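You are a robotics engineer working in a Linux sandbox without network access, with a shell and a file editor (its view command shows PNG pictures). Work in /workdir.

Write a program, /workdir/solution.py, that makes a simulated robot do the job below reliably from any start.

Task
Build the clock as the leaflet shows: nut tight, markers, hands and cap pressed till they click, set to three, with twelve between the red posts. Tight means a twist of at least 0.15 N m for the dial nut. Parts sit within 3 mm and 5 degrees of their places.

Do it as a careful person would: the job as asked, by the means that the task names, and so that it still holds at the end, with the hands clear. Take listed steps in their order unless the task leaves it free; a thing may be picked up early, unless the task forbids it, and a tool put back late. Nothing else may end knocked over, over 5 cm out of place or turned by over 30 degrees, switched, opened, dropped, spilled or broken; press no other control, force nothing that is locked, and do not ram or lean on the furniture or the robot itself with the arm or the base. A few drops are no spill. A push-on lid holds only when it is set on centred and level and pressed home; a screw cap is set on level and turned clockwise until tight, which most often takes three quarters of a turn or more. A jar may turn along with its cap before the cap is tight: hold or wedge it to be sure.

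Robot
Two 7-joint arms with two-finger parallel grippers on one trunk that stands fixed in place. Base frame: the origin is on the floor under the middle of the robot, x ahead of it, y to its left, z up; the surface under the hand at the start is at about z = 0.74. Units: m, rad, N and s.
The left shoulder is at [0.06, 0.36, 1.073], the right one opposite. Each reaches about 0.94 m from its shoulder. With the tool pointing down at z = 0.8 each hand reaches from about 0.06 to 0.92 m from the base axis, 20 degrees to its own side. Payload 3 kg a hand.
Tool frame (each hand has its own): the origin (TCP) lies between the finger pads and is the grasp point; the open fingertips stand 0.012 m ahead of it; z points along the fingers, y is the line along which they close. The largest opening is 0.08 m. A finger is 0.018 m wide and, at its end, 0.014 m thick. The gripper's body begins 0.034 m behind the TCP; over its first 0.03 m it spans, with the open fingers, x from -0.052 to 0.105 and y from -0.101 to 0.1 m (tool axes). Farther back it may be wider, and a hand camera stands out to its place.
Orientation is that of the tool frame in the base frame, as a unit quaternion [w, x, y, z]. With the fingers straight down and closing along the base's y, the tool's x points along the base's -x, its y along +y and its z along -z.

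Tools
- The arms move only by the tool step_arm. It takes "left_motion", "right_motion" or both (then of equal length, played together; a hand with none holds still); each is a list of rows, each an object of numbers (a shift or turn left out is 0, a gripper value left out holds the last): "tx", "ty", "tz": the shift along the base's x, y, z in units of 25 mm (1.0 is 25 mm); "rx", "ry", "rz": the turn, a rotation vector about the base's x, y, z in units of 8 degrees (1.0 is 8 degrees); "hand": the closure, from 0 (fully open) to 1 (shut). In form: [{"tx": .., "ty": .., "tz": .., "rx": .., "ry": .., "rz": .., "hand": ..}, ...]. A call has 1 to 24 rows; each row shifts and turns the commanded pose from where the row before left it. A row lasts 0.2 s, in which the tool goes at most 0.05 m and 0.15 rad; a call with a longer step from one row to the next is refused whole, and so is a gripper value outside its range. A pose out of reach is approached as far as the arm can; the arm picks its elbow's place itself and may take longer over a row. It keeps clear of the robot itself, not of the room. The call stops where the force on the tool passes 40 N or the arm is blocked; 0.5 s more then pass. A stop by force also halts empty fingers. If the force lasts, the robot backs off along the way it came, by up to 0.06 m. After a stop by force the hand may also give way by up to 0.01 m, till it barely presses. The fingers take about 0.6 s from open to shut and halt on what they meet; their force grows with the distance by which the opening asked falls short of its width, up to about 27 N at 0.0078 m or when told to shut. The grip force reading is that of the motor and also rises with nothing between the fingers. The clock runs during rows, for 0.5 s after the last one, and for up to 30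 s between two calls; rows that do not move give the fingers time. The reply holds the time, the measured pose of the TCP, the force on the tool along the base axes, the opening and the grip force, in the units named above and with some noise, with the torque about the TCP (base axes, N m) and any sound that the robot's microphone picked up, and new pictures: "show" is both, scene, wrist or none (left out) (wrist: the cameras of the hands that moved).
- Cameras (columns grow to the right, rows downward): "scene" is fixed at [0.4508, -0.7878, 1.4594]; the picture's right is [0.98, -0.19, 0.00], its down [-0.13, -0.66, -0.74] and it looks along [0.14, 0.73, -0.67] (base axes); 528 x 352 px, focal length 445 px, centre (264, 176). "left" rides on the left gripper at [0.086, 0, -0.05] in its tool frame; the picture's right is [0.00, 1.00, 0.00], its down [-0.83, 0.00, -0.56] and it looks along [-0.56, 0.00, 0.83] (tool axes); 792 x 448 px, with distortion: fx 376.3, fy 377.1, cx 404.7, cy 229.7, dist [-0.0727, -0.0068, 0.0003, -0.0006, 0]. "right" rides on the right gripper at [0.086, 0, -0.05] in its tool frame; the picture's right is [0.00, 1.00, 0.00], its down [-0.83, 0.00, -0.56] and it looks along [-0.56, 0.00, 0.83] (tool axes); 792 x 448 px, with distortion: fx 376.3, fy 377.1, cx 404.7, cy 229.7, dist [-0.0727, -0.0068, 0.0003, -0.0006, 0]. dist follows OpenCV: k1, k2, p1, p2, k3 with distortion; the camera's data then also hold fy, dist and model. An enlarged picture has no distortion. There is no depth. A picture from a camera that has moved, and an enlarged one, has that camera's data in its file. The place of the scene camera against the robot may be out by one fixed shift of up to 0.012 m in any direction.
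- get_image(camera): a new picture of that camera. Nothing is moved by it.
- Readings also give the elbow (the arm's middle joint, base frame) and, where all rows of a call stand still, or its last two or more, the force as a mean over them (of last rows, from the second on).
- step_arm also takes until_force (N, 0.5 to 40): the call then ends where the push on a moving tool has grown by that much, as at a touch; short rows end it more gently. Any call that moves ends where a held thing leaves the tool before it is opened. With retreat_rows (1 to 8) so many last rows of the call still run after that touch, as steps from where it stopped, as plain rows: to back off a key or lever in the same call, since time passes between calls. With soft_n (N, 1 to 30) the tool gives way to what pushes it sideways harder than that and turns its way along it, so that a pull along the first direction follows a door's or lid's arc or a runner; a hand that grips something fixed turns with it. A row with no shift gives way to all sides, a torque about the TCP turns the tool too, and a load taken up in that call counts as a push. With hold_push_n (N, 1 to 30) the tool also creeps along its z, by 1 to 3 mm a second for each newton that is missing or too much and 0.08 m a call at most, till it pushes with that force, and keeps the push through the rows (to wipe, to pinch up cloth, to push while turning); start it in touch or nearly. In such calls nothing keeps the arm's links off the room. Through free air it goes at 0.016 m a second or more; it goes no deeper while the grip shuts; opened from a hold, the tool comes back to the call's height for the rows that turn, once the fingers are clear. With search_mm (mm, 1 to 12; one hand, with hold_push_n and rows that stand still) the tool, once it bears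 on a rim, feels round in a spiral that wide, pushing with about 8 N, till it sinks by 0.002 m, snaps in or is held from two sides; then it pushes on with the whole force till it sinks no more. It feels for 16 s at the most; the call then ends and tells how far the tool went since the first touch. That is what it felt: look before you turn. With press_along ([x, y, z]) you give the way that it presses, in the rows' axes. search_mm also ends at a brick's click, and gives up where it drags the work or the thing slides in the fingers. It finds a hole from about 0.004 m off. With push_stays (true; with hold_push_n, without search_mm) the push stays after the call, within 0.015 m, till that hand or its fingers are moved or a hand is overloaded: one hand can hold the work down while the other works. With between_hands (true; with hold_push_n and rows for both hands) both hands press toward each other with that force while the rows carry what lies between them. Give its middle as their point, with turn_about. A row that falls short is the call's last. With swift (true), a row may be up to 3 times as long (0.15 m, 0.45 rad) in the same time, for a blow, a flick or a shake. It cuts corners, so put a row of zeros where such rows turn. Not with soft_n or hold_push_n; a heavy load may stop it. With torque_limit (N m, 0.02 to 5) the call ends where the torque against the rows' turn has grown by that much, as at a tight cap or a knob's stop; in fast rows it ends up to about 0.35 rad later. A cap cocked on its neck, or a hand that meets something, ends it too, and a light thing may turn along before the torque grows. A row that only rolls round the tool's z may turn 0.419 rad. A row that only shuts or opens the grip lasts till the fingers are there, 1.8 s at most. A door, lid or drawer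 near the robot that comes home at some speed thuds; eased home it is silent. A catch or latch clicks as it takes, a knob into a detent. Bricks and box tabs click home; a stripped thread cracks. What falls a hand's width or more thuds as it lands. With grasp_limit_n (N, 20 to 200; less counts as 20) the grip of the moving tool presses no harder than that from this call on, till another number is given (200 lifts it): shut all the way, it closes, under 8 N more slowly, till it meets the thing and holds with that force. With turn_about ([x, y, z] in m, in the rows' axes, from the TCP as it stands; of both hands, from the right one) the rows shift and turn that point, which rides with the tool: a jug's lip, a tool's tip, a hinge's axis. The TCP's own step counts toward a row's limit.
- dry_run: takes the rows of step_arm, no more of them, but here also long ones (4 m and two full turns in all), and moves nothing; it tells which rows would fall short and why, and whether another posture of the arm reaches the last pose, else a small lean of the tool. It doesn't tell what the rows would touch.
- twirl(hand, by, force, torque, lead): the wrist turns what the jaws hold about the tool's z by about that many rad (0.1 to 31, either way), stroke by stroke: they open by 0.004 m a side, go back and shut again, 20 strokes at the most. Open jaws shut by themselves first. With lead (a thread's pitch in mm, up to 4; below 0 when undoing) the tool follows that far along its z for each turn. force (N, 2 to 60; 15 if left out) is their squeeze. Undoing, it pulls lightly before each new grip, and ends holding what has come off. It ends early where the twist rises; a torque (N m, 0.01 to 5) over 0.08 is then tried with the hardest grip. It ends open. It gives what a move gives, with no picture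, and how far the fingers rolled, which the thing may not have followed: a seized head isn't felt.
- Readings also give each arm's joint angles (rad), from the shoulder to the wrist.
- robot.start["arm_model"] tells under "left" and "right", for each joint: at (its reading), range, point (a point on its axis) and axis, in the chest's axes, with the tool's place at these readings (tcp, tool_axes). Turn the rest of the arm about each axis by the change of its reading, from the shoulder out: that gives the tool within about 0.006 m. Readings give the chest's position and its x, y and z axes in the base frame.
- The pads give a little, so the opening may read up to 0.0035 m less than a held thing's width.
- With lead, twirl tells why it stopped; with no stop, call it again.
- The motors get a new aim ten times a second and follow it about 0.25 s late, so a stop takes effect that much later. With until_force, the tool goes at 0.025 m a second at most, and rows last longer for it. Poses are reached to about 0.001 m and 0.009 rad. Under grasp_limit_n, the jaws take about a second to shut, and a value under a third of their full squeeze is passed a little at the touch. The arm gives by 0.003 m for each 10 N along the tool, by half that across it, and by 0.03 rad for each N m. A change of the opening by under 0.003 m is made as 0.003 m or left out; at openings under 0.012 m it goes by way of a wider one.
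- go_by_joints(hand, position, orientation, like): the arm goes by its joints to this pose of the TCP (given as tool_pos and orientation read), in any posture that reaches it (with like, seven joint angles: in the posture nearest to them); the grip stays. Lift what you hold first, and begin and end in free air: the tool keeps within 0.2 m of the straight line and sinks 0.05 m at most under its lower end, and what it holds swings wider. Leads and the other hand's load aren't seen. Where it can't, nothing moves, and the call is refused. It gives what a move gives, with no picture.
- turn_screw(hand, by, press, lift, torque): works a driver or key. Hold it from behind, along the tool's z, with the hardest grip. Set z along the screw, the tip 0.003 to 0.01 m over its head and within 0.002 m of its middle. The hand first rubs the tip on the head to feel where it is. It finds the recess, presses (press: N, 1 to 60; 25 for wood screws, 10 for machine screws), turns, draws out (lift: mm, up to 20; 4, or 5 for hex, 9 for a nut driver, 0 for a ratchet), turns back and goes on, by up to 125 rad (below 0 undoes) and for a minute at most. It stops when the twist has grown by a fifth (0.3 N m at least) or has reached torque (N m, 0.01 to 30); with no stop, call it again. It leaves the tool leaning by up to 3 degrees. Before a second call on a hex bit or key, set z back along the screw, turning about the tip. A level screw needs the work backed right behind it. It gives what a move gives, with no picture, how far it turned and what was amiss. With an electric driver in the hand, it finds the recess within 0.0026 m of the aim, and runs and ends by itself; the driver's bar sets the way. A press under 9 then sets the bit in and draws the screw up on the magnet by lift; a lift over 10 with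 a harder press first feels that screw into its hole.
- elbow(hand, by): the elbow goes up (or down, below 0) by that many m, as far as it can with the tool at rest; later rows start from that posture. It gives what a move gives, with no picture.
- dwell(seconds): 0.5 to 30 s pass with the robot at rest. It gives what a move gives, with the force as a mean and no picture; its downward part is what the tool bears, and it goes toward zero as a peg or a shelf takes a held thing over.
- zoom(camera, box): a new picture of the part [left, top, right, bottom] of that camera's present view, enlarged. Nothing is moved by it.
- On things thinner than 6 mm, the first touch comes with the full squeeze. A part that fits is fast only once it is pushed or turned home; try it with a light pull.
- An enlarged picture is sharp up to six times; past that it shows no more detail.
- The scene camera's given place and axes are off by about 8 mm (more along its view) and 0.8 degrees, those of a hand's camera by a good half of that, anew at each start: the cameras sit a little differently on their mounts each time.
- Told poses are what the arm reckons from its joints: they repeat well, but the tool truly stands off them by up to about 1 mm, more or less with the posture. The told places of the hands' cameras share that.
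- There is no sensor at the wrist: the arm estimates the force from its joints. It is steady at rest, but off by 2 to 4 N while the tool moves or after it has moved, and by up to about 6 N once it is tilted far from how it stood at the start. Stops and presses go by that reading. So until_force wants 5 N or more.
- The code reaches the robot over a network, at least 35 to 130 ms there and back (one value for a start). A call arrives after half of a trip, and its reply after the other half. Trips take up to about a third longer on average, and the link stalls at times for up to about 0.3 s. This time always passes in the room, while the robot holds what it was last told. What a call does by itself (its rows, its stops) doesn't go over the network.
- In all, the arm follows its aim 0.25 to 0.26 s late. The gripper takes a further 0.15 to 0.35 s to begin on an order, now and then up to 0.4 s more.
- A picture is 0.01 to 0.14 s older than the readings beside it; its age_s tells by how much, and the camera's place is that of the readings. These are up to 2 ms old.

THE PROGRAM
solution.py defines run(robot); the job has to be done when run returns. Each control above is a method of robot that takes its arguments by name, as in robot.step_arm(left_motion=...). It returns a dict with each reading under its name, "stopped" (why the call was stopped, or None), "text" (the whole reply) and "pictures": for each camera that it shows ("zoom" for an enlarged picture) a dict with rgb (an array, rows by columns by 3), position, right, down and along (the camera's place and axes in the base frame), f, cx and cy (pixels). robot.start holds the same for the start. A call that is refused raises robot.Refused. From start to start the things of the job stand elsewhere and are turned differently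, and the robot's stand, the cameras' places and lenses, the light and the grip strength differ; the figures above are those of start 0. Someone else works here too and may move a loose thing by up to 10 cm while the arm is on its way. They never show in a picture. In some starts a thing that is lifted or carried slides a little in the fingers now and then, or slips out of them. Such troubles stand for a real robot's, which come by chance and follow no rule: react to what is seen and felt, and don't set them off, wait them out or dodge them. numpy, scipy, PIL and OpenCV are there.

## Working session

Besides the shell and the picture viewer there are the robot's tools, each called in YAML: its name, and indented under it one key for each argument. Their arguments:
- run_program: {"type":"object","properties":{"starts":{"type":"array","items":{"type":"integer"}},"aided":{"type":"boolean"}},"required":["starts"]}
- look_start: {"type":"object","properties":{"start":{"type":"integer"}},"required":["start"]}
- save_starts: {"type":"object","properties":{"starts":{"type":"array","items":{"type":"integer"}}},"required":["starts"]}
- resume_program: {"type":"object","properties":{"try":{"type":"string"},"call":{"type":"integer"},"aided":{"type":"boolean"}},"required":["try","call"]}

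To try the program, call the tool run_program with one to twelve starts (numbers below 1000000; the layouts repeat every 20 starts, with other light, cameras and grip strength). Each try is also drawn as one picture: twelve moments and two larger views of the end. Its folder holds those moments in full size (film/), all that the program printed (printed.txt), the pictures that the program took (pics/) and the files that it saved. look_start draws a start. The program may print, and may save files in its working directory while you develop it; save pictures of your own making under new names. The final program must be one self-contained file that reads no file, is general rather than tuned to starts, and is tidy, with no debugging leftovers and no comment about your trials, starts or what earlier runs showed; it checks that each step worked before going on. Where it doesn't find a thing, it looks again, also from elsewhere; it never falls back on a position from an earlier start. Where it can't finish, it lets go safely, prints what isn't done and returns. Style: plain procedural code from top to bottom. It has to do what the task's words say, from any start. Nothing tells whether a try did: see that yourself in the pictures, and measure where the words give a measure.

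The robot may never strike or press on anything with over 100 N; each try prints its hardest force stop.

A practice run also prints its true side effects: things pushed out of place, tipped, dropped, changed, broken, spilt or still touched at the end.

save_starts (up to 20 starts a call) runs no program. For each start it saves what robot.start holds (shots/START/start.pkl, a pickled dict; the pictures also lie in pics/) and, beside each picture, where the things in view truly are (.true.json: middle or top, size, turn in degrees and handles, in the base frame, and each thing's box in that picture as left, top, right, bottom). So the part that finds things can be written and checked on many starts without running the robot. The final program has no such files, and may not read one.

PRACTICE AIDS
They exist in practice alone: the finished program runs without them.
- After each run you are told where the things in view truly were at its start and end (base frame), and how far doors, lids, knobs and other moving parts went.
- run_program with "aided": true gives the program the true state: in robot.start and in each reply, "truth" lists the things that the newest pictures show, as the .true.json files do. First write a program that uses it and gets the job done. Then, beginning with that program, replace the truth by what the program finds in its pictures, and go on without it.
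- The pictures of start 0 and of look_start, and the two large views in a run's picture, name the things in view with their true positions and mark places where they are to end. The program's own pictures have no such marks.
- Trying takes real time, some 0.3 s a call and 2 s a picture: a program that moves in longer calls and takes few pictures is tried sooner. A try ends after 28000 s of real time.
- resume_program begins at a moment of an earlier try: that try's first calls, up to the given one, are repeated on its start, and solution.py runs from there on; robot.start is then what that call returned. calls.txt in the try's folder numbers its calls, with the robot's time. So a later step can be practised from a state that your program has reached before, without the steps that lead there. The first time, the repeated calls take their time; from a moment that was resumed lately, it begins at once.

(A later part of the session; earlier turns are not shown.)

```bash
cd /workdir; ls runs | tail -20; grep -n "" runs/078_start226/log.txt | tail -80 | cut -c1-220
```

```text
073_start207
074_start207
075_start207
076_start207
077_start209
077_start210
077_start211
077_start212
077_start213
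077_start214
077_start225
077_start227
078_start217
078_start218
078_start219
078_start224
078_start226
078_start228
078_start234
078_start247
779:  #1173 t1854 step_arm 9  l [560.4 142.6 880.2] F[ 1. -2. -1.] w17.5 
780:  #1174 t1859 go_by_joints 0 [ 0.57  0.33 -0.11  2.15 -0.28  0.8  -0.9 ] l [560.3 143.1 880.1] F[ 1.  0. -1.] w17.5 
781:  #1177 t1861 step_arm 3  l [554.7 147.2 880.7] F[ 2.  0. -0.] w17.5 
782:  #1178 t1864 go_by_joints 0 [0.34 0.36 0.04 2.06 0.1  0.96 0.32] l [554.9 148.3 880.1] F[ 1.  0. -1.] w17.5 
783:   stray small marker [554.93 142.4  757.99] [553.92 141.87 756.89] 28 -48 0.81 False
784:  #1181 t1884 step_arm 3  l [592.3 154.2 880.2] F[ 0.  2. -0.] w17.5 
785:  #1182 t1887 go_by_joints 0 [ 0.47  0.39 -0.06  2.05 -0.29  0.84 -0.93] l [592.3 154.3 880.2] F[ 1.  0. -1.] w17.5 
786:  #1185 t1889 step_arm 3  l [588.  158.8 880.3] F[ 1. -0. -1.] w17.5 
787:  #1186 t1892 go_by_joints 0 [0.31 0.43 0.03 1.96 0.09 1.   0.29] l [587.6 158.8 880.3] F[ 2. -0. -1.] w17.5 
788:   stray small marker [587.18 154.04 757.99] [590.   161.67 744.46] 103 -57 0.52 True
789:  #1189 t1902 step_arm 5  l [497.9  16.9 885.9] F[ 1.  1. -1.] w17.5 
790:  #1190 t1904 go_by_joints 0 [ 0.79  0.37 -0.08  2.05 -0.21  0.91 -0.71] l [497.9  16.8 885.6] F[1. 1. 1.] w17.5 
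791:  #1193 t1907 step_arm 3  l [493.2  21.9 886.2] F[ 2. -1. -0.] w17.5 
792:  #1194 t1910 go_by_joints 0 [0.53 0.37 0.1  2.05 0.15 0.94 0.52] l [493.2  22.  885.3] F[ 1.  0. -0.] w17.5 
793:   stray small marker [492.75  16.66 763.51] [497.9    8.78 747.43] 93 -9 0.52 True
794:Trouble with the small marker 8: the small marker was not found
795:  #1198 t1929 step_arm 4  l [ 492.  -100.5  958.4] F[ 1.  0. -2.] w17.5 
796:   cradle [ 516.13 -105.67  739.97] -100.5 1.0
797:  #1201 t1931 step_arm 3  l [460.5 -58.6 881.2] F[1. 0. 1.] w17.5 
798:  #1202 t1932 step_arm 1  l [460.5 -58.5 861.7] F[ 1. -0. -1.] w17.5 
799:   dial [-0.43 -0.22  0.17] 0.95
800:   sits [-0.03 -1.13  4.72] 0.08 0.08
801:  #1206 t1935 step_arm 1  l [460.1 -58.2 879.6] F[ 2. -0. -1.] w17.5 
802:  #1207 t1937 go_by_joints 0 [ 0.78  0.36  0.02  2.12 -0.01  0.66 -0.24] l [460.5 -58.7 879.9] F[1. 0. 1.] w17.5 
803:  #1208 t1938 step_arm 1  l [460.6 -58.6 861.9] F[ 2.  0. -0.] w17.5 
804:   dial [-0.2   0.29  0.07] 0.91
805:   sits [-0.03 -0.02  3.73] 0.03 0.22
806:  #1212 t1940 step_arm 1  l [460.5 -58.6 879.3] F[ 1.  1. -1.] w17.5 
807:  #1213 t1943 step_arm 11  l [ 529.3  170.1 1020.6] F[ 1. -1. -0.] w17.5 
808:  #1219 t1947 step_arm 3  l [ 419.5  170.5 1019.8] F[ 1. -1.  0.] w17.5 
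809:  #1225 t1950 step_arm 1{'hand': 0.7749999999999999}  l [ 419.6  170.4 1019.8] F[ 1. -1.  0.] w17.5 
810:  #1226 t1952 step_arm 6  l [493.   18.9 880.5] F[ 1.  1. -1.] w17.5 
811:  #1227 t1954 go_by_joints 0 [ 0.62  0.3   0.04  2.22 -0.02  0.62 -0.89] l [493.7  18.4 879.8] F[ 0.  0. -1.] w17.5 
812:   part small marker [499.74  19.05 768.69] 0.45 True
813:  #1230 t1958 step_arm 7  l [ 599.9  199.7 1020.2] F[ 0. -0. -1.] w17.5 
814:  #1231 t1960 go_by_joints 0 [ 0.27  0.24 -0.01  1.85  0.07  1.31  0.24] l [ 600.1  200.5 1020. ] F[ 1. -0. -1.] w17.5 
815:  #1237 t1965 step_arm 7  l [ 480.8  -40.2 1039.9] F[ 1. -0.  0.] w17.5 
816:  #1243 t1968 step_arm 4  l [ 620.3   19.8 1040.2] F[ 1. -1. -1.] w17.5 
817:  #1249 t1973 go_by_joints 0 [ 0.05 -0.38 -0.02  2.14 -0.01  1.38  0.03] l [ 500.4  350.9 1200. ] F[ 0.  1. -0.] w17.5 
818:  #1250 t1976 step_arm 6  r [ 509.  -301.5 1079.8] F[2. 1. 2.] w80.2 
819:  #1256 t1980 step_arm 3  r [ 421.  -329.9 1020.1] F[1. 0. 1.] w80.2 
820:  #1262 t1985 step_arm 5  r [ 600.4 -350.5 1020.4] F[2. 0. 2.] w80.2 
821:  #1268 t1990 step_arm 7  r [ 480.4 -100.3 1038.8] F[2. 0. 1.] w80.2 
822:  #1274 t1995 step_arm 4  r [ 618.9 -139.7 1040.2] F[1. 1. 1.] w80.2 
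823:  #1280 t2030 step_arm 10  r [ 360.2 -439.7 1049.8] F[ 2. -0.  1.] w80.2 
824:  #1281 t2034 step_arm 12  l [507.6   9.8 881.7] F[ 2.  0. -1.] w17.5 
825:  #1282 t2037 go_by_joints 0 [ 0.76  0.41 -0.05  2.01 -0.22  0.91 -0.7 ] l [506.4   8.9 880.2] F[ 1.  0. -1.] w17.5 
826:  #1285 t2039 step_arm 3  l [501.6  13.4 880.2] F[ 1. -0. -1.] w17.5 
827:  #1286 t2042 go_by_joints 0 [0.54 0.41 0.09 2.01 0.15 0.94 0.53] l [502.   14.2 880.3] F[ 0.  0. -0.] w17.5 
828:   stray small marker [501.91   8.7  757.99] [498.35   8.88 746.13] 92 -6 0.53 True
829:  #1289 t2066 step_arm 5  l [560.6 142.2 880.4] F[ 1. -0.  0.] w17.5 
830:  #1290 t2069 go_by_joints 0 [ 0.55  0.33 -0.09  2.14 -0.29  0.81 -0.89] l [560.7 142.1 880.4] F[ 1.  0. -1.] w17.5 
831:  #1293 t2072 step_arm 3  l [554.9 148.1 880.8] F[-0. -0. -0.] w17.5 
832:  #1294 t2075 go_by_joints 0 [0.33 0.36 0.05 2.06 0.09 0.96 0.32] l [554.7 147.8 880.5] F[ 1.  0. -1.] w17.5 
833:   stray small marker [555.13 142.51 757.99] [553.98 141.88 757.08] 27 -48 0.81 False
834:  #1297 t2093 step_arm 3  l [592.2 153.1 880.3] F[ 0.  0. -2.] w17.5 
835:  #1298 t2096 go_by_joints 0 [ 0.48  0.39 -0.06  2.05 -0.3   0.84 -0.93] l [592.  154.1 880.2] F[ 1.  1. -0.] w17.5 
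836:  #1301 t2099 step_arm 3  l [587.1 157.9 880.1] F[ 0. -1. -1.] w17.5 
837:  #1302 t2102 go_by_joints 0 [0.33 0.43 0.02 1.96 0.09 1.   0.28] l [586.8 159.4 880.6] F[ 2. -0. -1.] w17.5 
838:   stray small marker [586.95 154.02 757.99] [588.53 160.55 744.07] 103 -58 0.52 True
839:  #1305 t2111 step_arm 5  l [498.4  16.4 885.7] F[ 3.  0. -1.] w17.5 
840:  #1306 t2113 go_by_joints 0 [ 0.8   0.37 -0.08  2.05 -0.21  0.91 -0.71] l [497.7  15.9 886. ] F[1. 0. 0.] w17.5 
841:  #1309 t2116 step_arm 3  l [493.5  20.6 885.9] F[1. 0. 0.] w17.5 
842:  #1310 t2119 go_by_joints 0 [0.53 0.37 0.1  2.05 0.14 0.94 0.53] l [492.6  20.7 886.1] F[ 2.  1. -1.] w17.5 
843:   stray small marker [492.74  15.71 763.43] [498.24   8.78 745.59] 93 -7 0.57 True
844:  #1313 t2128 step_arm 1{'hand': 0.7250000000000001}  l [492.5  20.7 886.1] F[ 1.  1. -0.] w22.4 
845:   plan left -97 0 -5.0 0.186
846:  #1314 t2129 step_arm 2  l [498.3  13.7 880. ] F[ 0. -0. -0.] w22.4 
847:  #1315 t2132 go_by_joints 0 [ 0.62  0.32  0.05  2.19 -0.03  0.64 -1.  ] l [499.   14.5 879.6] F[2. 0. 1.] w22.4 
848:  #1316 t2133 step_arm 1  l [498.9  14.4 879.6] F[2. 0. 1.] w22.4 
849:  #1317 t2139 step_arm 24 {'until_force': 6.0} l [499.1  13.6 786.8] F[2. 0. 0.] w22.4 
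850:  #1318 t2140 step_arm 2 {'until_force': 6.0} l [499.   13.6 778.7] F[ 1. -0. -0.] w22.4 
851:  #1319 t2142 step_arm 13 {'until_force': 6.0} l [498.9  13.4 769. ] F[ 1. -0. -1.] w22.4  stopped in row 8 (left hand): the force on the tool changed by as much as was asked; the commanded pose now lies on the row's
852:  #1320 t2143 step_arm 9 {'until_force': 6.0} l [498.7  13.3 769. ] F[ 2. -0. -0.] w22.4  stopped in row 3 (left hand): the force on the tool changed by as much as was asked; the commanded pose now lies on the row's 
853:  #1321 t2144 step_arm 1  l [498.8  13.9 769.4] F[ 2.  0. -2.] w22.4 
854:Trouble with the small marker 8: the small marker could not be gripped
855:  #1323 t2146 step_arm 1{'hand': 0.62}  l [498.8  13.7 769.4] F[ 2.  1. -2.] w30.4 
856:  #1324 t2147 step_arm 3  l [499.2  14.6 879.4] F[ 1. -1. -2.] w30.4 
857:  #1325 t2150 go_by_joints 0 [-0.   -0.38  0.02  2.14  0.01  1.38  0.02] l [ 499.7  350.7 1200.1] F[ 1. -1. -1.] w30.4 
858:== step 19 end call 1326
```

```bash
cd /workdir; cat dev/r.sh; wc -l dev/p*.py; cat dev/p6_parts.py
```

```text
#!/bin/bash
# r.sh NNN : one line per run of a batch
for d in /workdir/runs/$1_*; do f=$d/log.txt
echo "$(basename $d): last $(grep '^== step' $f | tail -1 | cut -d' ' -f3) snaps $(grep -o snap $f | wc -l) pops $(grep -c 'pop' $f) 40N $(grep -c 'at 40 N' $f) top $(grep -c 'top press' $f) blades $(grep '   blade' $f | awk '{printf "%s ", $2}') minfinal $(grep '   final' $f | awk '{print $3}' | sort -n | head -1) twist $(grep '   twist' $f | awk '{printf "%s/%s ", $2,$3}')"
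done
   417 dev/p1_base.py
   351 dev/p2_vision.py
   291 dev/p3_find.py
   200 dev/p4_handle.py
   158 dev/p5_movement.py
   416 dev/p6_parts.py
   322 dev/p6b_mount.py
   212 dev/p7_panel.py
    96 dev/p9_run.py
  2463 total


# ---------------------------------------------------------------- finding and picking up the round parts

def part_size(part):
    return part.blade[-1][0] if len(part.blade) else part.radius


def part_doubts(part, level, height):
    return doubts(level, height, 3 * DEG if len(part.blade) else 0.0)


def part_corners(part, pose, margin=0.0):
    """Points round a part's body and round the end of its pin."""
    rings = [ring(part.radius + margin, z, 12) for z in (margin, -part.height - margin)]
    return place(pose, np.vstack(rings + [ring(part.pin_radius, -part.height - part.pin, 12)])[:, :3])


def hide_part(view, part, pose, margin=MM):
    hide(view, part_corners(part, pose, margin))
    if len(part.blade):
        blade = [(x, side * (y + margin), -part.height) for x, y in [(0, 4 * MM), *part.blade] for side in (-1, 1)]
        hide(view, place(pose, blade))


def over_clock(point, half=PANEL_HALF):
    return np.abs(place(inverse(W.panel), point)[:2]).max() < half


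def leaflet_room(points):
    """How far these points stay in front of the plane of the leaflet, which leans back, once it has been seen."""
    return np.inf if W.leaflet is None else (place(inverse(W.leaflet), points) @ [-1, 0, 0.4]).min()


def look_poses(hand, spot, distance, pitch):
    """Tool poses from which a hand can look at a spot, away from the trunk, the leaflet and the room's side.
    Far out, the tool has to lean less than by this pitch."""
    def is_free(pose):
        body = place(tool_frame(pose), HAND_POINTS)
        return (spare_reach(hand, pose) > 5 * MM and spare_roll(hand, pose) > 8 * DEG and not cramped(hand, pose)
                and pose[0] > 0.33 and body[:, 1].max() < 0.5 and leaflet_room(body) > 10 * MM)

    poses = [next(filter(is_free, (viewpoint(hand, spot, distance, yaw * DEG, lean) for lean in (pitch, 0, -15 * DEG))), None)
             for yaw in (0, -30, 30, -60, 60, -90, 90)]
    return [pose for pose in poses if pose is not None]


def examine(hand, name, spot):
    """Looks from two sides for a part that lies in any way near a spot. Returns its pose, or None."""
    part, views = PARTS[name], []
    inward = np.clip(bearing(W.cradle[:3, 3] - spot), -45 * DEG, 45 * DEG)
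    pairs = [(abs(a[3] + b[3] - 2 * inward) + abs(b[3] - a[3] - 90 * DEG) + 9 * (looker != hand), looker, a, b)
             for looker in HANDS for a, b in permutations(look_poses(looker, spot, 0.2, 15 * DEG), 2) if b[3] - a[3] > 50 * DEG]
    if not pairs:
        return None
    _, hand, *poses = min(pairs, key=lambda pair: pair[0])
    for pose in poses:
        travel(hand, pose)
        views.append(close_view(hand, spot, part_size(part) + 22 * MM))
    pose, score = fit_stray(views, part, spot)
    tint = looks_like(views, name, pose)
    print("   stray", name, spot * 1000, middle_of(part, pose) * 1000, round(lean_of(pose) / DEG), round(bearing(-pose[:, 2]) / DEG), round(score, 2), tint)
    if score < 0.57 or not tint or part_corners(part, pose)[:, 2].min() < W.table - 4 * MM:
        return None
    W.examined = SimpleNamespace(pose=pose, views=views)
    for view in views:
        hide_part(view, part, pose, 1.5 * MM)
        view.edges = cv2.dilate(np.uint8(np.abs(edge_field(view.shade, view.clear)) > 0.3), np.ones((7, 7), np.uint8))
    return pose


def is_examined(pose):
    return W.examined is not None and W.examined.pose is pose


def stray_spots(name, view):
    """The points at which a picture may show a part that lies about, on the table, the tray or the panel."""
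    part, spots = PARTS[name], []
    on_panel = W.panel[2, 3] + part.height / 2
    for spot in find_patches(view, name, W.table + BOARD + part.height)[:40]:
        higher = on_level(view, project(view, spot), on_panel)
        spots.append(higher if W.panel_seated and over_clock(higher) else spot)
    for lifted in (0, part.pin) if W.panel_seated else ():
        poses = find_parts(view, name, on_panel + part.height / 2 + lifted)
        spots += [middle_of(part, pose) for pose in poses if over_clock(pose[:3, 3])]
    return spots


def strays(name, view, near, within):
    """Yields the poses of parts that have fallen or been moved to within some distance of a point, likeliest first.
    Markers that seem to stand in their rack come last."""
    def rank(spot, score):
        racked = part.pin > 0 and any(apart(spot, point) < 8 * MM for point in standing)
        return apart(spot, near) / within / 4 - score + racked

    part, leaflet = PARTS[name], find_leaflet(view)
    W.leaflet = W.leaflet if leaflet is None else leaflet
    standing = [middle_of(part, pose) for pose in laid_out(view, name)]
    done = [(hole_point(hour), 11 * MM) for hour in W.filled]
    done += [(W.panel[:3, 3], 25 * MM)] * (name in ("large marker", "small marker", "minute hand"))
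    found = [spot_stray(view, part, spot) for spot in standing + stray_spots(name, view)
             if apart(spot, near) < within and is_in_front(spot)]
    fresh = (spot for spot, score in sorted(found, key=lambda item: rank(*item))
             if score > 0.55 and all(apart(spot, point) > reach for point, reach in done + W.dismissed))
    for spot in islice(fresh, 6):
        W.dismissed.append((spot, 10 * MM))
        pose = examine(view.hand, name, spot)
        if pose is not None and all(apart(pose[:3, 3], point) > 4 * MM for point, _ in done):
            yield pose


def is_in_front(point):
    """Whether a point lies in front of the leaflet or, while that has not been seen, well clear of where it may stand."""
    if W.leaflet is None:
        return point[0] < W.cradle[0, 3] + 135 * MM or point[1] > W.cradle[1, 3] + 0.2
    return leaflet_room([point]) > 15 * MM


def laid_out(view, name):
    """The upright parts that a picture shows at their first height, without those on the clock or drawn in the leaflet."""
    part, found = PARTS[name], []
    for pose in find_parts(view, name):
        higher = on_level(view, project(view, pose[:3, 3]), W.panel[2, 3] + part.height)
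        mounted = W.panel_seated and (over_clock(higher) or over_clock(pose[:3, 3], BASE_HALF))
        if not mounted and (is_in_front(pose[:3, 3]) or likeness([view], partial(round_outline, part), pose) > 0.7):
            found.append(pose)
    return found


def sightings(name, hand):
    """Yields rough poses of loose parts of this kind: near where one was lost or put, then as laid out, then anywhere.
    Of those laid out, the ones within the hand's easy reach come first."""
    spot, W.lost, W.dismissed, views, tried = W.lost, None, [], [], []
    if spot is not None:
        if W.taken is not None and apart(spot, W.taken[:3, 3]) < 15 * MM:
            yield W.taken
        for pose in look_poses(hand, np.r_[spot[:2], W.table + 30 * MM], 0.27, 22 * DEG)[::3]:
            travel(hand, pose)
            yield from strays(name, wide_view(hand), spot, 0.2)
    for view in look_around(hand):
        views.append(view)
        found = laid_out(view, name) if any(view is known for known in W.views) else []
        for pose in sorted(found, key=lambda pose: -min(spare_reach(hand, pose_at(pose[:3, 3])), 60 * MM))[:3]:
            if sum(apart(pose[:3, 3], point) < 5 * MM for point in tried) < 2:
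                tried.append(pose[:3, 3])
                yield pose
                W.views.clear()
                break
    for view in views[::-1]:
        yield from strays(name, view, W.cradle[:3, 3] if spot is None else spot, 0.6)


def measure_part(hand, name, rough, yaw):
    """Comes down over a part that seems upright, looking at it from two heights. Returns its pose, or None.
    A marker or the cap has much the same outline when it lies along the line of sight, so it has to match closely."""
    part, pose, views, doubtful = PARTS[name], rough, [], False
    outline = partial(round_outline, part)
    for height, span in ((max(W.table + CARRY - rough[2, 3], 80 * MM), 12 * MM), (FINGERTIP + 22 * MM, 6 * MM)):
        travel(hand, pose_at(pose[:3, 3] + height * UP, yaw))
        views.append(close_view(hand, place(pose, [(0, 0, 0), (part_size(part), 0, 0)]), part.radius + span + 4 * MM))
        pose = search(views[-1:], partial(round_outline, without_blade(part)), [pose], span, 0.5 * MM)[0]
        if len(part.blade):
            pose = aim_blade(views[-1:], part, pose, 25)[0]
        doubt = part_doubts(part, MM, 0) + doubts(ray=along_ray(views[-1], pose[:3, 3], 3 * MM))
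        pose = fit(views[-1:], outline, pose, doubt)[0]
        score = likeness(views[-1:], outline, pose)
        print("   part", name, pose[:3, 3] * 1000, round(score, 2), tint_fits(views[-1], name, pose))
        if score < 0.5:
            return None
        doubtful |= score < (0.65 if part.bore else 0.85)
    both = fit(views, outline, pose, part_doubts(part, 2 * MM, 3 * MM), 2 * MM)[0]
    z = (both[2, 3] + 2 * rough[2, 3]) / 3 if abs(both[2, 3] - rough[2, 3]) < 3 * MM else both[2, 3]
    pose[:3, 3] = on_level(views[-1], project(views[-1], pose[:3, 3]), z)
    detailed = partial(fallen_outline, part)
    if doubtful or part.pin and evidence(views, detailed, flipped(part, both)) > 0.9 * evidence(views, detailed, both):
        closer = examine(hand, name, middle_of(part, pose))
        if closer is not None and not is_upright(part, closer):
            return closer
    return pose if looks_like(views, name, pose) and (score > 0.65 or not part.pin) else None


def is_upright(part, pose):
    return lean_of(pose) < 9 * DEG or (part.bore and not len(part.blade) and lean_of(pose) > 171 * DEG)


def grip_pose(part, pose, yaw, pitch=0.0, aside=0.0):
    """The tool pose for gripping a part. A lying one is taken at the pads' edge, so that its foot stands out."""
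    if is_upright(part, pose) and not pitch:
        return pose_at(middle_of(part, pose) + (part.height / 2 + FINGERTIP - part.grip) * UP + aside * heading(yaw), yaw)
    goal = pose_at(np.zeros(3), yaw, pitch)
    axes, middle = tool_frame(goal)[:3, :3], middle_of(part, pose)
    x = -7 * MM * np.sign(pitch) if pitch else np.clip(aside - 5.5 * MM * (pose[:3, 2] @ axes[:, 0]), -5.5 * MM, 5.5 * MM)
    above = middle[2] - part_corners(part, pose)[:, 2].min() - min(MM, part.height / 8)
    depth = (min(above, 8 * MM) - (9 * MM - abs(x)) * abs(np.sin(pitch))) / np.cos(pitch)
    goal[:3] = middle - axes @ [x, 0, FINGERTIP - depth]
    return goal


def clutter(part, pose, goal):
    """The share of the spots in the fingers' way at which both of the last close looks showed an edge of another thing."""
    if not is_examined(pose) or over_clock(pose[:3, 3]):
        return 0.0
    across = part.radius + np.arange(0, 20) * MM
    spots = np.stack(np.meshgrid(np.arange(-9, 10) * MM, np.r_[across, -across], np.arange(1, 9) * MM), -1)
    return np.all([lookup(view.edges, project(view, place(tool_frame(goal), spots))) for view in W.examined.views], 0).mean()


def finger_room(name, pose, goal):
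    """How far the open fingers stay from the clock's side or, on top of it, from what is mounted there."""
    part = PARTS[name]
    fingers = place(tool_frame(goal), [(x * MM, side * (part.radius + y * MM), z * MM) for side in (-1, 1)
                                       for x in range(-9, 10, 3) for y in (0, 6, 12, 19) for z in (3, 12)])
    if not over_clock(middle_of(part, pose)):
        return np.abs(place(inverse(W.cradle), fingers)[:, :2]).max(1).min() - BASE_HALF
    things = [(hole_point(hour), PARTS[hole_kind(hour)].radius) for hour in W.filled] + [(W.panel[:3, 3], 11 * MM)]
    things += [(W.panel[:3, 3] + along * heading(pointing_to(hour)), 5 * MM) for kind, hour in HOURS.items()
               if SEATS[kind] < SEATS.get(name, 0) for along in np.linspace(15 * MM, part_size(PARTS[kind]) - 4 * MM, 8)]
    return min(np.hypot(*(fingers - point)[:, :2].T).min() - radius for point, radius in things) - MM


def plan_grip(hand, name, pose, pointing=None):
    """The best yaw, pitch and sideways shift of the tool for gripping a part, or None if the hand cannot get at it."""
    part, position, options = PARTS[name], pose[:3, 3], []
    floor = part_corners(part, pose)[:, 2].min()
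    blade, lying = bearing(pose[:, 0]), 9 * DEG < lean_of(pose) < 171 * DEG
    best_yaw = blade if len(part.blade) else bearing(-pose[:, 2]) if lying else 0.0
    ways = [(pitch * DEG, 0.0) for pitch in (0, 15, -15, 30, 40)] + [(0.0, -5 * MM), (0.0, 5 * MM)] * is_examined(pose)
    on_rib = is_washer(part) and not lying and abs(position[2] - W.table - part.top) < 3 * MM
    for yaw in yaw_choices(hand, position, best_yaw + np.arange(0, 360, 180 if len(part.blade) else 15) * DEG):
        cost = abs(yaw) + 1000 * (on_rib and abs(wrap(yaw, np.pi)) > 31 * DEG)  # jaws askew catch the rib and jolt the tray
        if lying and not len(part.blade):
            cost += {0: 0, 180: 5, 90: 9, 270: 9}.get(round((yaw - best_yaw) / DEG) % 360, 16)
        if pointing is not None and not yaw_choices(hand, W.cradle[:3, 3], [yaw + pointing - blade]):
            cost += 30
        for pitch, aside in ways:
            goal = grip_pose(part, pose, yaw, pitch, aside)
            room = min(clearance(goal, floor), leaflet_room(place(tool_frame(goal), HAND_POINTS)))
            short = max(0, 4 * MM - room) + max(0, -finger_room(name, pose, goal)) + cramped(hand, goal) / 5
            failures = sum(np.exp(-(apart(goal, tried) / (5 * MM)) ** 2 - (wrap(yaw - tried[3], np.pi) / (20 * DEG)) ** 2)
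                           for tried in W.failed_grips)
            awkward = 13 * bool(pitch) + abs(pitch) + 4 * bool(aside) + 150 * np.sqrt(clutter(part, pose, goal))
            if spare_reach(hand, goal) > 5 * MM and not is_unsafe(hand, goal):
                options.append((cost + 5 * short / MM + 20 * failures + awkward, yaw, pitch, aside))
    return min(options)[1:] if options else None


def take_part(hand, name, pose, goal):
    """Comes down on a part with open jaws, grips it and lifts it."""
    part, soft, width = PARTS[name], name == "rubber washer", 0.0
    touched = touch_down(hand, goal[2], step=2 * MM)
    if touched and not is_washer(part):
        lift(hand, 0.7 * MM)
    if pose_now(hand)[2] < goal[2] + max(part.grip / 2, 2.5 * MM):
        set_jaws(hand, 0, 20 if soft else 200)
        width = opening(hand)
    narrowest = min(2 * part.radius, part.height + part.pin + 20 * MM * bool(part.bore)) - (7 if soft else 3.5) * MM
    if not narrowest < width < 2 * part.radius + 4 * MM:
        W.failed_grips.append(goal)
        W.lost = pose[:3, 3]
        raise Trouble(f"the {name} could not be gripped")
    hold(hand, name, pose)
    W.held.pose[1, 3] -= middle_of(part, W.held.pose)[1]
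    W.held.gripped = W.held.pose.copy()
    print("   grip", W.held.pose[:3, 3] * 1000, round(goal[3] / DEG), touched)
    move(hand, raised(W.aim[hand], 10 * MM), 0.025)
    rise(hand)


def spare_spot(hand):
    """A place on the panel's near edge, beside the holes, where a hand may stand a part for a moment."""
    return place(square(W.panel), [-81 * MM, SIDE[hand] * 52 * MM, 0])


def set_down():
    """Stands the held part on a free spot, as upright as the wrist can manage, to be taken anew. Washers and hands go back
    where they were laid out. The others go on the panel's near edge, where the hand has room to lean far over."""
    hand, name, held = W.held.hand, W.held.name, W.held.pose
    part, pitch = PARTS[name], np.arctan2(held[0, 2], -held[2, 2])
    if W.panel_seated and not is_washer(part) and not len(part.blade):
        spot = spare_spot(hand)
        pitch = 90 * DEG if abs(pitch) > 100 * DEG and abs(wrap(pitch - 140 * DEG)) < 90 * DEG else pitch * (pitch > -45 * DEG)
        yaw = bearing(square(W.panel)[:, 0]) - SIDE[hand] * np.pi * (pitch > 20 * DEG)
    else:
        home = W.homes.get(name, upright(place(square(W.cradle), [-0.17, 0, part.height])))
        spot, pitch = place(home, -part.height * UP), np.clip(pitch, -20 * DEG, 40 * DEG)
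        yaws = bearing(home[:, 0]) + np.array([0, np.pi]) if len(part.blade) else np.arange(0, 360, 30) * DEG
        yaw = max(yaw_choices(hand, spot, yaws),
                  key=lambda yaw: min(clearance(pose_at(spot + 10 * MM * UP, yaw, pitch), 0), 4 * MM))
    goal = pose_at(np.zeros(3), yaw, pitch)
    pose = tool_frame(goal) @ held
    goal[:3] = spot - np.r_[middle_of(part, pose)[:2], part_corners(part, pose)[:, 2].min()]
    above = np.r_[goal[:2], W.table + CARRY]
    travel(hand, roomy(hand, pose_at(above, yaw)))
    move(hand, pose_at(above, yaw, pitch))
    if not touch_down(hand, goal[2] + 12 * MM, 9, 4 * MM):
        touch_down(hand, goal[2] - 5 * MM, step=1.5 * MM)
    print("   set down", round(pitch / DEG), (pose_now(hand) - goal)[:3] * 1000)
    let_go()
    rise(hand)
    move(hand, roomy(hand, pose_at(W.aim[hand][:3], yaw)))
    W.lost = spot


def try_to_take(name, hand, pose, pointing):
    """Takes a sighted part. If it lies badly or out of this hand's reach, it is set down in a better way instead.
    Returns whether it was there."""
    part = PARTS[name]
    taker = hand if plan_grip(hand, name, pose, pointing) else other(hand)
    plan = plan_grip(taker, name, pose, pointing)
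    if plan is None:
        return False
    yaw, pitch, aside = plan
    direct = is_upright(part, pose) and not pitch and not aside
    if not direct and not is_examined(pose):
        pose = examine(taker, name, middle_of(part, pose))
        return pose is not None and try_to_take(name, hand, pose, pointing)
    set_jaws(taker, 2 * part.radius + (6 if direct else 10) * MM)  # no wider than needed, as other parts may lie close by
    if is_upright(part, pose):
        pose = rough = upright(middle_of(part, pose) + part.height / 2 * UP, bearing(pose[:, 0]))
    if direct:
        pose = measure_part(taker, name, rough, yaw)
        if pose is None or not is_upright(part, pose):
            return pose is not None and try_to_take(name, hand, pose, pointing)
        yaw += wrap(bearing(pose[:, 0]) - bearing(rough[:, 0]))
    if is_upright(part, pose) and not over_clock(pose[:3, 3], POST[1]):
        W.homes.setdefault(name, pose)
    goal = grip_pose(part, pose, yaw, pitch, aside)
    if direct:
        travel(taker, raised(goal, part.grip + 5 * MM))
    else:
        print("   plan", taker, round(yaw / DEG), round(pitch / DEG), aside * 1000, round(clutter(part, pose, goal), 3))
        above = np.r_[goal[:2], W.table + CARRY]
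        travel(taker, roomy(taker, pose_at(above, yaw)))
        move(taker, pose_at(above, yaw, pitch))
        touch_down(taker, goal[2] + 25 * MM, step=4 * MM)
    W.taken = pose if direct else None
    for view in W.views:
        hide_part(view, part, pose, 4 * MM)
    take_part(taker, name, pose, goal)
    if abs(W.held.pose[1, 2]) > 0.2 and not len(part.blade):
        W.held.pose = inverse(tool_now(taker)) @ frame(middle_of(part, tool_now(taker) @ W.held.pose) + part.height / 2 * UP)
    ready = is_upright(part, pose) and (name in HOURS or not pitch) and not (aside and name == "dial nut")
    if taker != hand or not ready:
        set_down()
    return True


def fetch(name, hand, pointing=None):
    """Gets a part of this kind upright into the hand, unless it is still there from an earlier attempt."""
    if W.held is not None and W.held.spoiled:
        set_down()
    for _ in range(5):
        if W.held is not None or not any(try_to_take(name, hand, pose, pointing) for pose in sightings(name, hand)):
            break
    if W.held is None:
        raise Trouble(f"the {name} was not found")


def held_outline(part, eye):
    """A part between the pads, which squash it if it is of rubber."""
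    edges, across = round_outline(part, eye), W.held.pose[1, :3]
    squash = (W.held.name == "rubber washer") * max(0.0, 1 - opening(W.held.hand) / (2 * part.radius))
    return edges @ np.kron(np.eye(2), np.eye(3) - squash * np.outer(across, across))


def fit_held(view, part, pose, across, along, tip=0.0):
    """Fits a part between the pads, given how far it may be off across and along the fingers and how far tipped."""
    if len(part.blade):
        aimed, score = aim_blade([view], part, pose, 45)
        pose = aimed if score > 0.3 else pose
    doubt = np.diag([across, 0.4 * MM, along, 0, tip, 3 * DEG * bool(len(part.blade))]) @ np.kron(np.eye(2), view.tool[:3, :3].T)
    return fit([view], partial(held_outline, part), pose, doubt, 1.5 * MM, 0.35)


def fit_slid(view, part, expected, tips):
    """Fits a part that has slid along the fingers and may have tipped by one of these angles."""
    axes = view.tool[:3, :3]
    poses = [frame(slide * axes[:, 2]) @ tipped(expected, tip * axes[:, 1], -part.height / 2 * UP)
             for tip in tips for slide in np.arange(-3 * MM, 9 * MM, 0.4 * MM)]
    pose = search([view], partial(held_outline, without_blade(part)), poses, 0.4 * MM, 0.4 * MM, [axes[:, 1], np.zeros(3)])[0]
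    return fit_held(view, part, pose, 0.5 * MM, 2 * MM, 5 * DEG * (len(tips) > 1))


def measure_held(view):
    """Measures again how the part sits in the jaws, and masks it in the picture."""
    name, expected = W.held.name, view.tool @ W.held.gripped
    part = PARTS[name]
    pose, seen = fit_held(view, part, expected, 2 * MM, 0.1 * MM)
    off = (pose - expected)[:3, 3] @ view.tool[:3, 0]
    pose[:3, 3] -= 0.4 * off * view.tool[:3, 0]
    print("   held", round(off * 1000, 2), (inverse(view.tool) @ pose)[:3, 3] * 1000, round(wrap(bearing(pose[:, 0]) - bearing(expected[:, 0])) / DEG, 1), round(seen, 2))
    seen *= abs(off) < 2 * MM
    for tips, margin in (([0.0], 0.1), (np.arange(-24, 25, 4) * DEG, 0.2)):
        if seen < (0.4 if part.dome else 0.6):
            slid, slid_seen = fit_slid(view, part, expected, tips)
            print("   SLID?", view.tool[:3, :3].T @ (middle_of(part, slid) - middle_of(part, expected)) * 1000, round(lean_of(slid) / DEG), round(slid_seen, 2))
            if slid_seen > max(seen + margin, 0.55):
                pose, seen, W.held.gripped = slid, slid_seen, inverse(view.tool) @ slid
    if seen < 0.35 or not tint_fits(view, name, pose):
        W.held.spoiled = True
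        raise Trouble(f"the {name} is not to be made out in the fingers")
    W.held.pose = inverse(view.tool) @ pose
    hide_part(view, part, pose)


def tool_with(position, yaw):
    """The tool pose at this yaw that has the held part upright, with the middle of its foot at a position."""
    pose = pose_at(np.zeros(3), yaw)
    axis = (tool_frame(pose) @ W.held.pose)[:3, 2]
    pose[4:] = np.cross(axis, UP)[:2] / np.sinc(np.arccos(np.clip(axis[2], -1, 1)) / np.pi)
    pose[:3] = position - place(tool_frame(pose) @ W.held.pose, [0, 0, -PARTS[W.held.name].height])
    return pose


def held_point():
    return place(tool_now(W.held.hand), W.held.pose[:3, 3])
```

```bash
cd /workdir; grep -n -E "== step|Trouble|stray|40 N|slip|plan|grip |set down" runs/078_start226/log.txt | cut -c1-220 | sed -n 20,140p; tail -40 runs/078_start226/printed.txt | cut -c1-200
```

```text
366:   grip [0.32 0.01 4.68] 0 False
382:== step 12 small marker 2 call 448 real 599 elbow y 0.34
392:   grip [ 0.17 -0.01  4.81] 0 False
408:== step 13 small marker 3 call 474 real 626 elbow y 0.30
419:   grip [ 0.03 -0.01  4.62] -45 False
423:Trouble with the small marker 3: the small marker slipped out of the fingers
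442:   stray small marker [443.64 122.39 762.9 ] [442.9  121.9  762.63] 2 -99 0.93 True
451:   grip [-0.05  0.    4.7 ] 15 False
467:== step 14 small marker 4 call 546 real 703 elbow y 0.31
478:   grip [ 0.45 -0.01  4.35] 0 False
494:== step 15 small marker 5 call 578 real 734 elbow y 0.32
504:   grip [-0.45 -0.01  4.39] 0 False
520:== step 16 small marker 6 call 604 real 765 elbow y 0.32
530:   grip [ 0.15 -0.01  4.56] 0 False
547:== step 17 small marker 7 call 631 real 793 elbow y 0.34
557:   grip [ 0.98 -0.01  4.93] 0 False
573:== step 18 small marker 8 call 657 real 820 elbow y 0.34
586:  #720 t1046 step_arm 7  r [805.7 -88.  903.6] F[ 2. -1.  2.] w80.2  stopped in row 7 (right hand): the force on the tool passed its limit at 40 N (the readings are from after the stop); the commanded pose is now the
587:Trouble with the small marker 8: a move was stopped: stopped in row 7 (right hand): the force on the tool passed its limit at 40 N (the readings are from after the stop); the commanded pose is now the measured one
618:   stray small marker [501.99   9.21 757.99] [498.15   8.65 746.79] 93 -8 0.52 True
622:   stray small marker [ 408.01 -169.2   757.99] [ 412.33 -169.23  788.73] 118 -4 0.43 False
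627:   stray small marker [574.28 147.39 757.99] [554.16 144.27 752.34] 167 -114 0.34 False
632:   stray small marker [655.78 372.89 757.99] [637.62 368.37 727.65] 80 11 0.15 False
633:Trouble with the small marker 8: the small marker was not found
669:   stray small marker [502.19   9.21 757.99] [498.48   8.64 745.28] 92 -8 0.51 True
673:   stray small marker [ 406.69 -169.64  757.99] [ 412.72 -163.41  788.16] 110 -10 0.44 False
678:   stray small marker [554.29 142.76 757.99] [553.73 141.86 757.63] 27 -47 0.81 False
683:   stray small marker [573.06 146.85 757.99] [553.96 144.42 751.39] 166 -103 0.33 False
688:   stray small marker [492.47  16.23 763.58] [498.38   8.67 746.38] 90 -4 0.53 True
689:Trouble with the small marker 8: the small marker was not found
725:   stray small marker [502.12   9.03 757.99] [498.5    8.84 744.73] 95 -10 0.49 True
729:   stray small marker [ 407.85 -169.24  757.99] [ 415.2  -178.44  772.  ] 110 -10 0.37 False
734:   stray small marker [587.44 153.96 757.99] [589.22 160.55 742.25] 103 -57 0.53 True
739:   stray small marker [492.41  16.24 763.53] [497.9    9.1  747.14] 92 -7 0.55 True
740:Trouble with the small marker 8: the small marker was not found
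774:   stray small marker [501.96   8.7  757.99] [498.31   8.66 745.75] 92 -6 0.52 True
778:   stray small marker [ 406.51 -169.    757.99] [ 427.53 -158.88  754.63] 116 -10 0.27 False
783:   stray small marker [554.93 142.4  757.99] [553.92 141.87 756.89] 28 -48 0.81 False
788:   stray small marker [587.18 154.04 757.99] [590.   161.67 744.46] 103 -57 0.52 True
793:   stray small marker [492.75  16.66 763.51] [497.9    8.78 747.43] 93 -9 0.52 True
794:Trouble with the small marker 8: the small marker was not found
828:   stray small marker [501.91   8.7  757.99] [498.35   8.88 746.13] 92 -6 0.53 True
833:   stray small marker [555.13 142.51 757.99] [553.98 141.88 757.08] 27 -48 0.81 False
838:   stray small marker [586.95 154.02 757.99] [588.53 160.55 744.07] 103 -58 0.52 True
843:   stray small marker [492.74  15.71 763.43] [498.24   8.78 745.59] 93 -7 0.57 True
845:   plan left -97 0 -5.0 0.186
854:Trouble with the small marker 8: the small marker could not be gripped
858:== step 19 end call 1326
small marker 3: the small marker slipped out of the fingers
small marker 8: a move was stopped: stopped in row 7 (right hand): the force on the tool passed its limit at 4
small marker 8: the small marker was not found
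small marker 8: the small marker was not found
small marker 8: the small marker was not found
small marker 8: the small marker was not found
small marker 8: the small marker could not be gripped
GAVE UP small marker 8
```

```bash
cd /workdir; ls runs/078_start226/ | head -30; ls runs/078_start226/film; dev/r.sh 078; grep -E "leant|thud|passed its limit|EY0.4[4-9]" runs/078_*/log.txt | cut -c1-260
```

```text
calls.txt
ck0.pkl
ck1.pkl
ck10.pkl
ck11.pkl
ck12.pkl
ck13.pkl
ck14.pkl
ck15.pkl
ck16.pkl
ck17.pkl
ck18.pkl
ck19.pkl
ck2.pkl
ck3.pkl
ck4.pkl
ck5.pkl
ck6.pkl
ck7.pkl
ck8.pkl
ck9.pkl
film
film.png
log.txt
pics
printed.txt
solution.py
v0008.jpg
v0012.jpg
v0016.jpg
00_0s.png
01_49s.png
02_100s.png
03_160s.png
04_252s.png
05_415s.png
06_759s.png
07_936s.png
08_1152s.png
09_1443s.png
10_1803s.png
11_2151s.png
078_start217: last 23 snaps 15 pops 0 40N 1 top 4 blades 0.1 0.3 0.3 -1.0  minfinal 0.83 twist -2.9/True 
078_start218: last 23 snaps 15 pops 0 40N 1 top 2 blades -0.6 0.8 -2.1 1.6  minfinal 0.78 twist -1.6/True 
078_start219: last 23 snaps 15 pops 0 40N 0 top 2 blades 0.1 -0.2 -1.3 0.1  minfinal 0.8 twist -1.3/True 
078_start224: last 23 snaps 15 pops 0 40N 1 top 6 blades -0.3 0.3 -0.1 2.5  minfinal 0.79 twist -15.1/False -1.6/True 
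078_start226: last 19 snaps 11 pops 0 40N 2 top 0 blades  minfinal  twist -1.8/True 
078_start228: last 23 snaps 16 pops 1 40N 0 top 5 blades -0.2 0.9 -0.2 1.0  minfinal 0.73 twist -3.9/True 
078_start234: last 23 snaps 15 pops 0 40N 0 top 3 blades -0.2 0.4 -0.3 -0.2  minfinal 0.73 twist -2.3/True 
078_start247: last 23 snaps 16 pops 1 40N 0 top 3 blades 1.5 -0.2 -2.1 4.7 1.8 0.4 -1.4 0.2  minfinal 0.81 twist -3.0/True 
runs/078_start217/log.txt:  #556 t847 step_arm 1{'hand': 1.0}  l [544.6 175.5 777.7] F[-2.  2. 12.] w10.5  stopped in row 1 (left hand): the force on the tool passed its limit at 40 N (the readings are from after the stop); the commanded pose is now the measur
runs/078_start218/log.txt:  #663 t1005 step_arm 8 {'hold_push_n': 30, 'press_along': [0, 0, -1]} r [574.  -75.  833.8] F[-1. -2. -2.] w5.5 heard: snap  stopped in row 4 (right hand): the force on the tool passed its limit at 40 N (the readings are from after t
runs/078_start224/log.txt:  #642 t1046 step_arm 1{'hand': 1.0}  l [550.  220.8 771.3] F[-1.  0.  1.] w14.8  stopped in row 1 (left hand): the force on the tool passed its limit at 40 N (the readings are from after the stop); the commanded pose is now the measu
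runs/078_start226/log.txt:  #489 t782 step_arm 11  l [482.8  31.3 879.9] F[ 1.  1. -1.] w0.0 heard: thud stopped in row 4 (left hand): the held thing left the tool; the commanded pose is now the measured one
runs/078_start226/log.txt:  #720 t1046 step_arm 7  r [805.7 -88.  903.6] F[ 2. -1.  2.] w80.2  stopped in row 7 (right hand): the force on the tool passed its limit at 40 N (the readings are from after the stop); the commanded pose is now the measured one
runs/078_start226/log.txt:Trouble with the small marker 8: a move was stopped: stopped in row 7 (right hand): the force on the tool passed its limit at 40 N (the readings are from after the stop); the commanded pose is now the measured one
```

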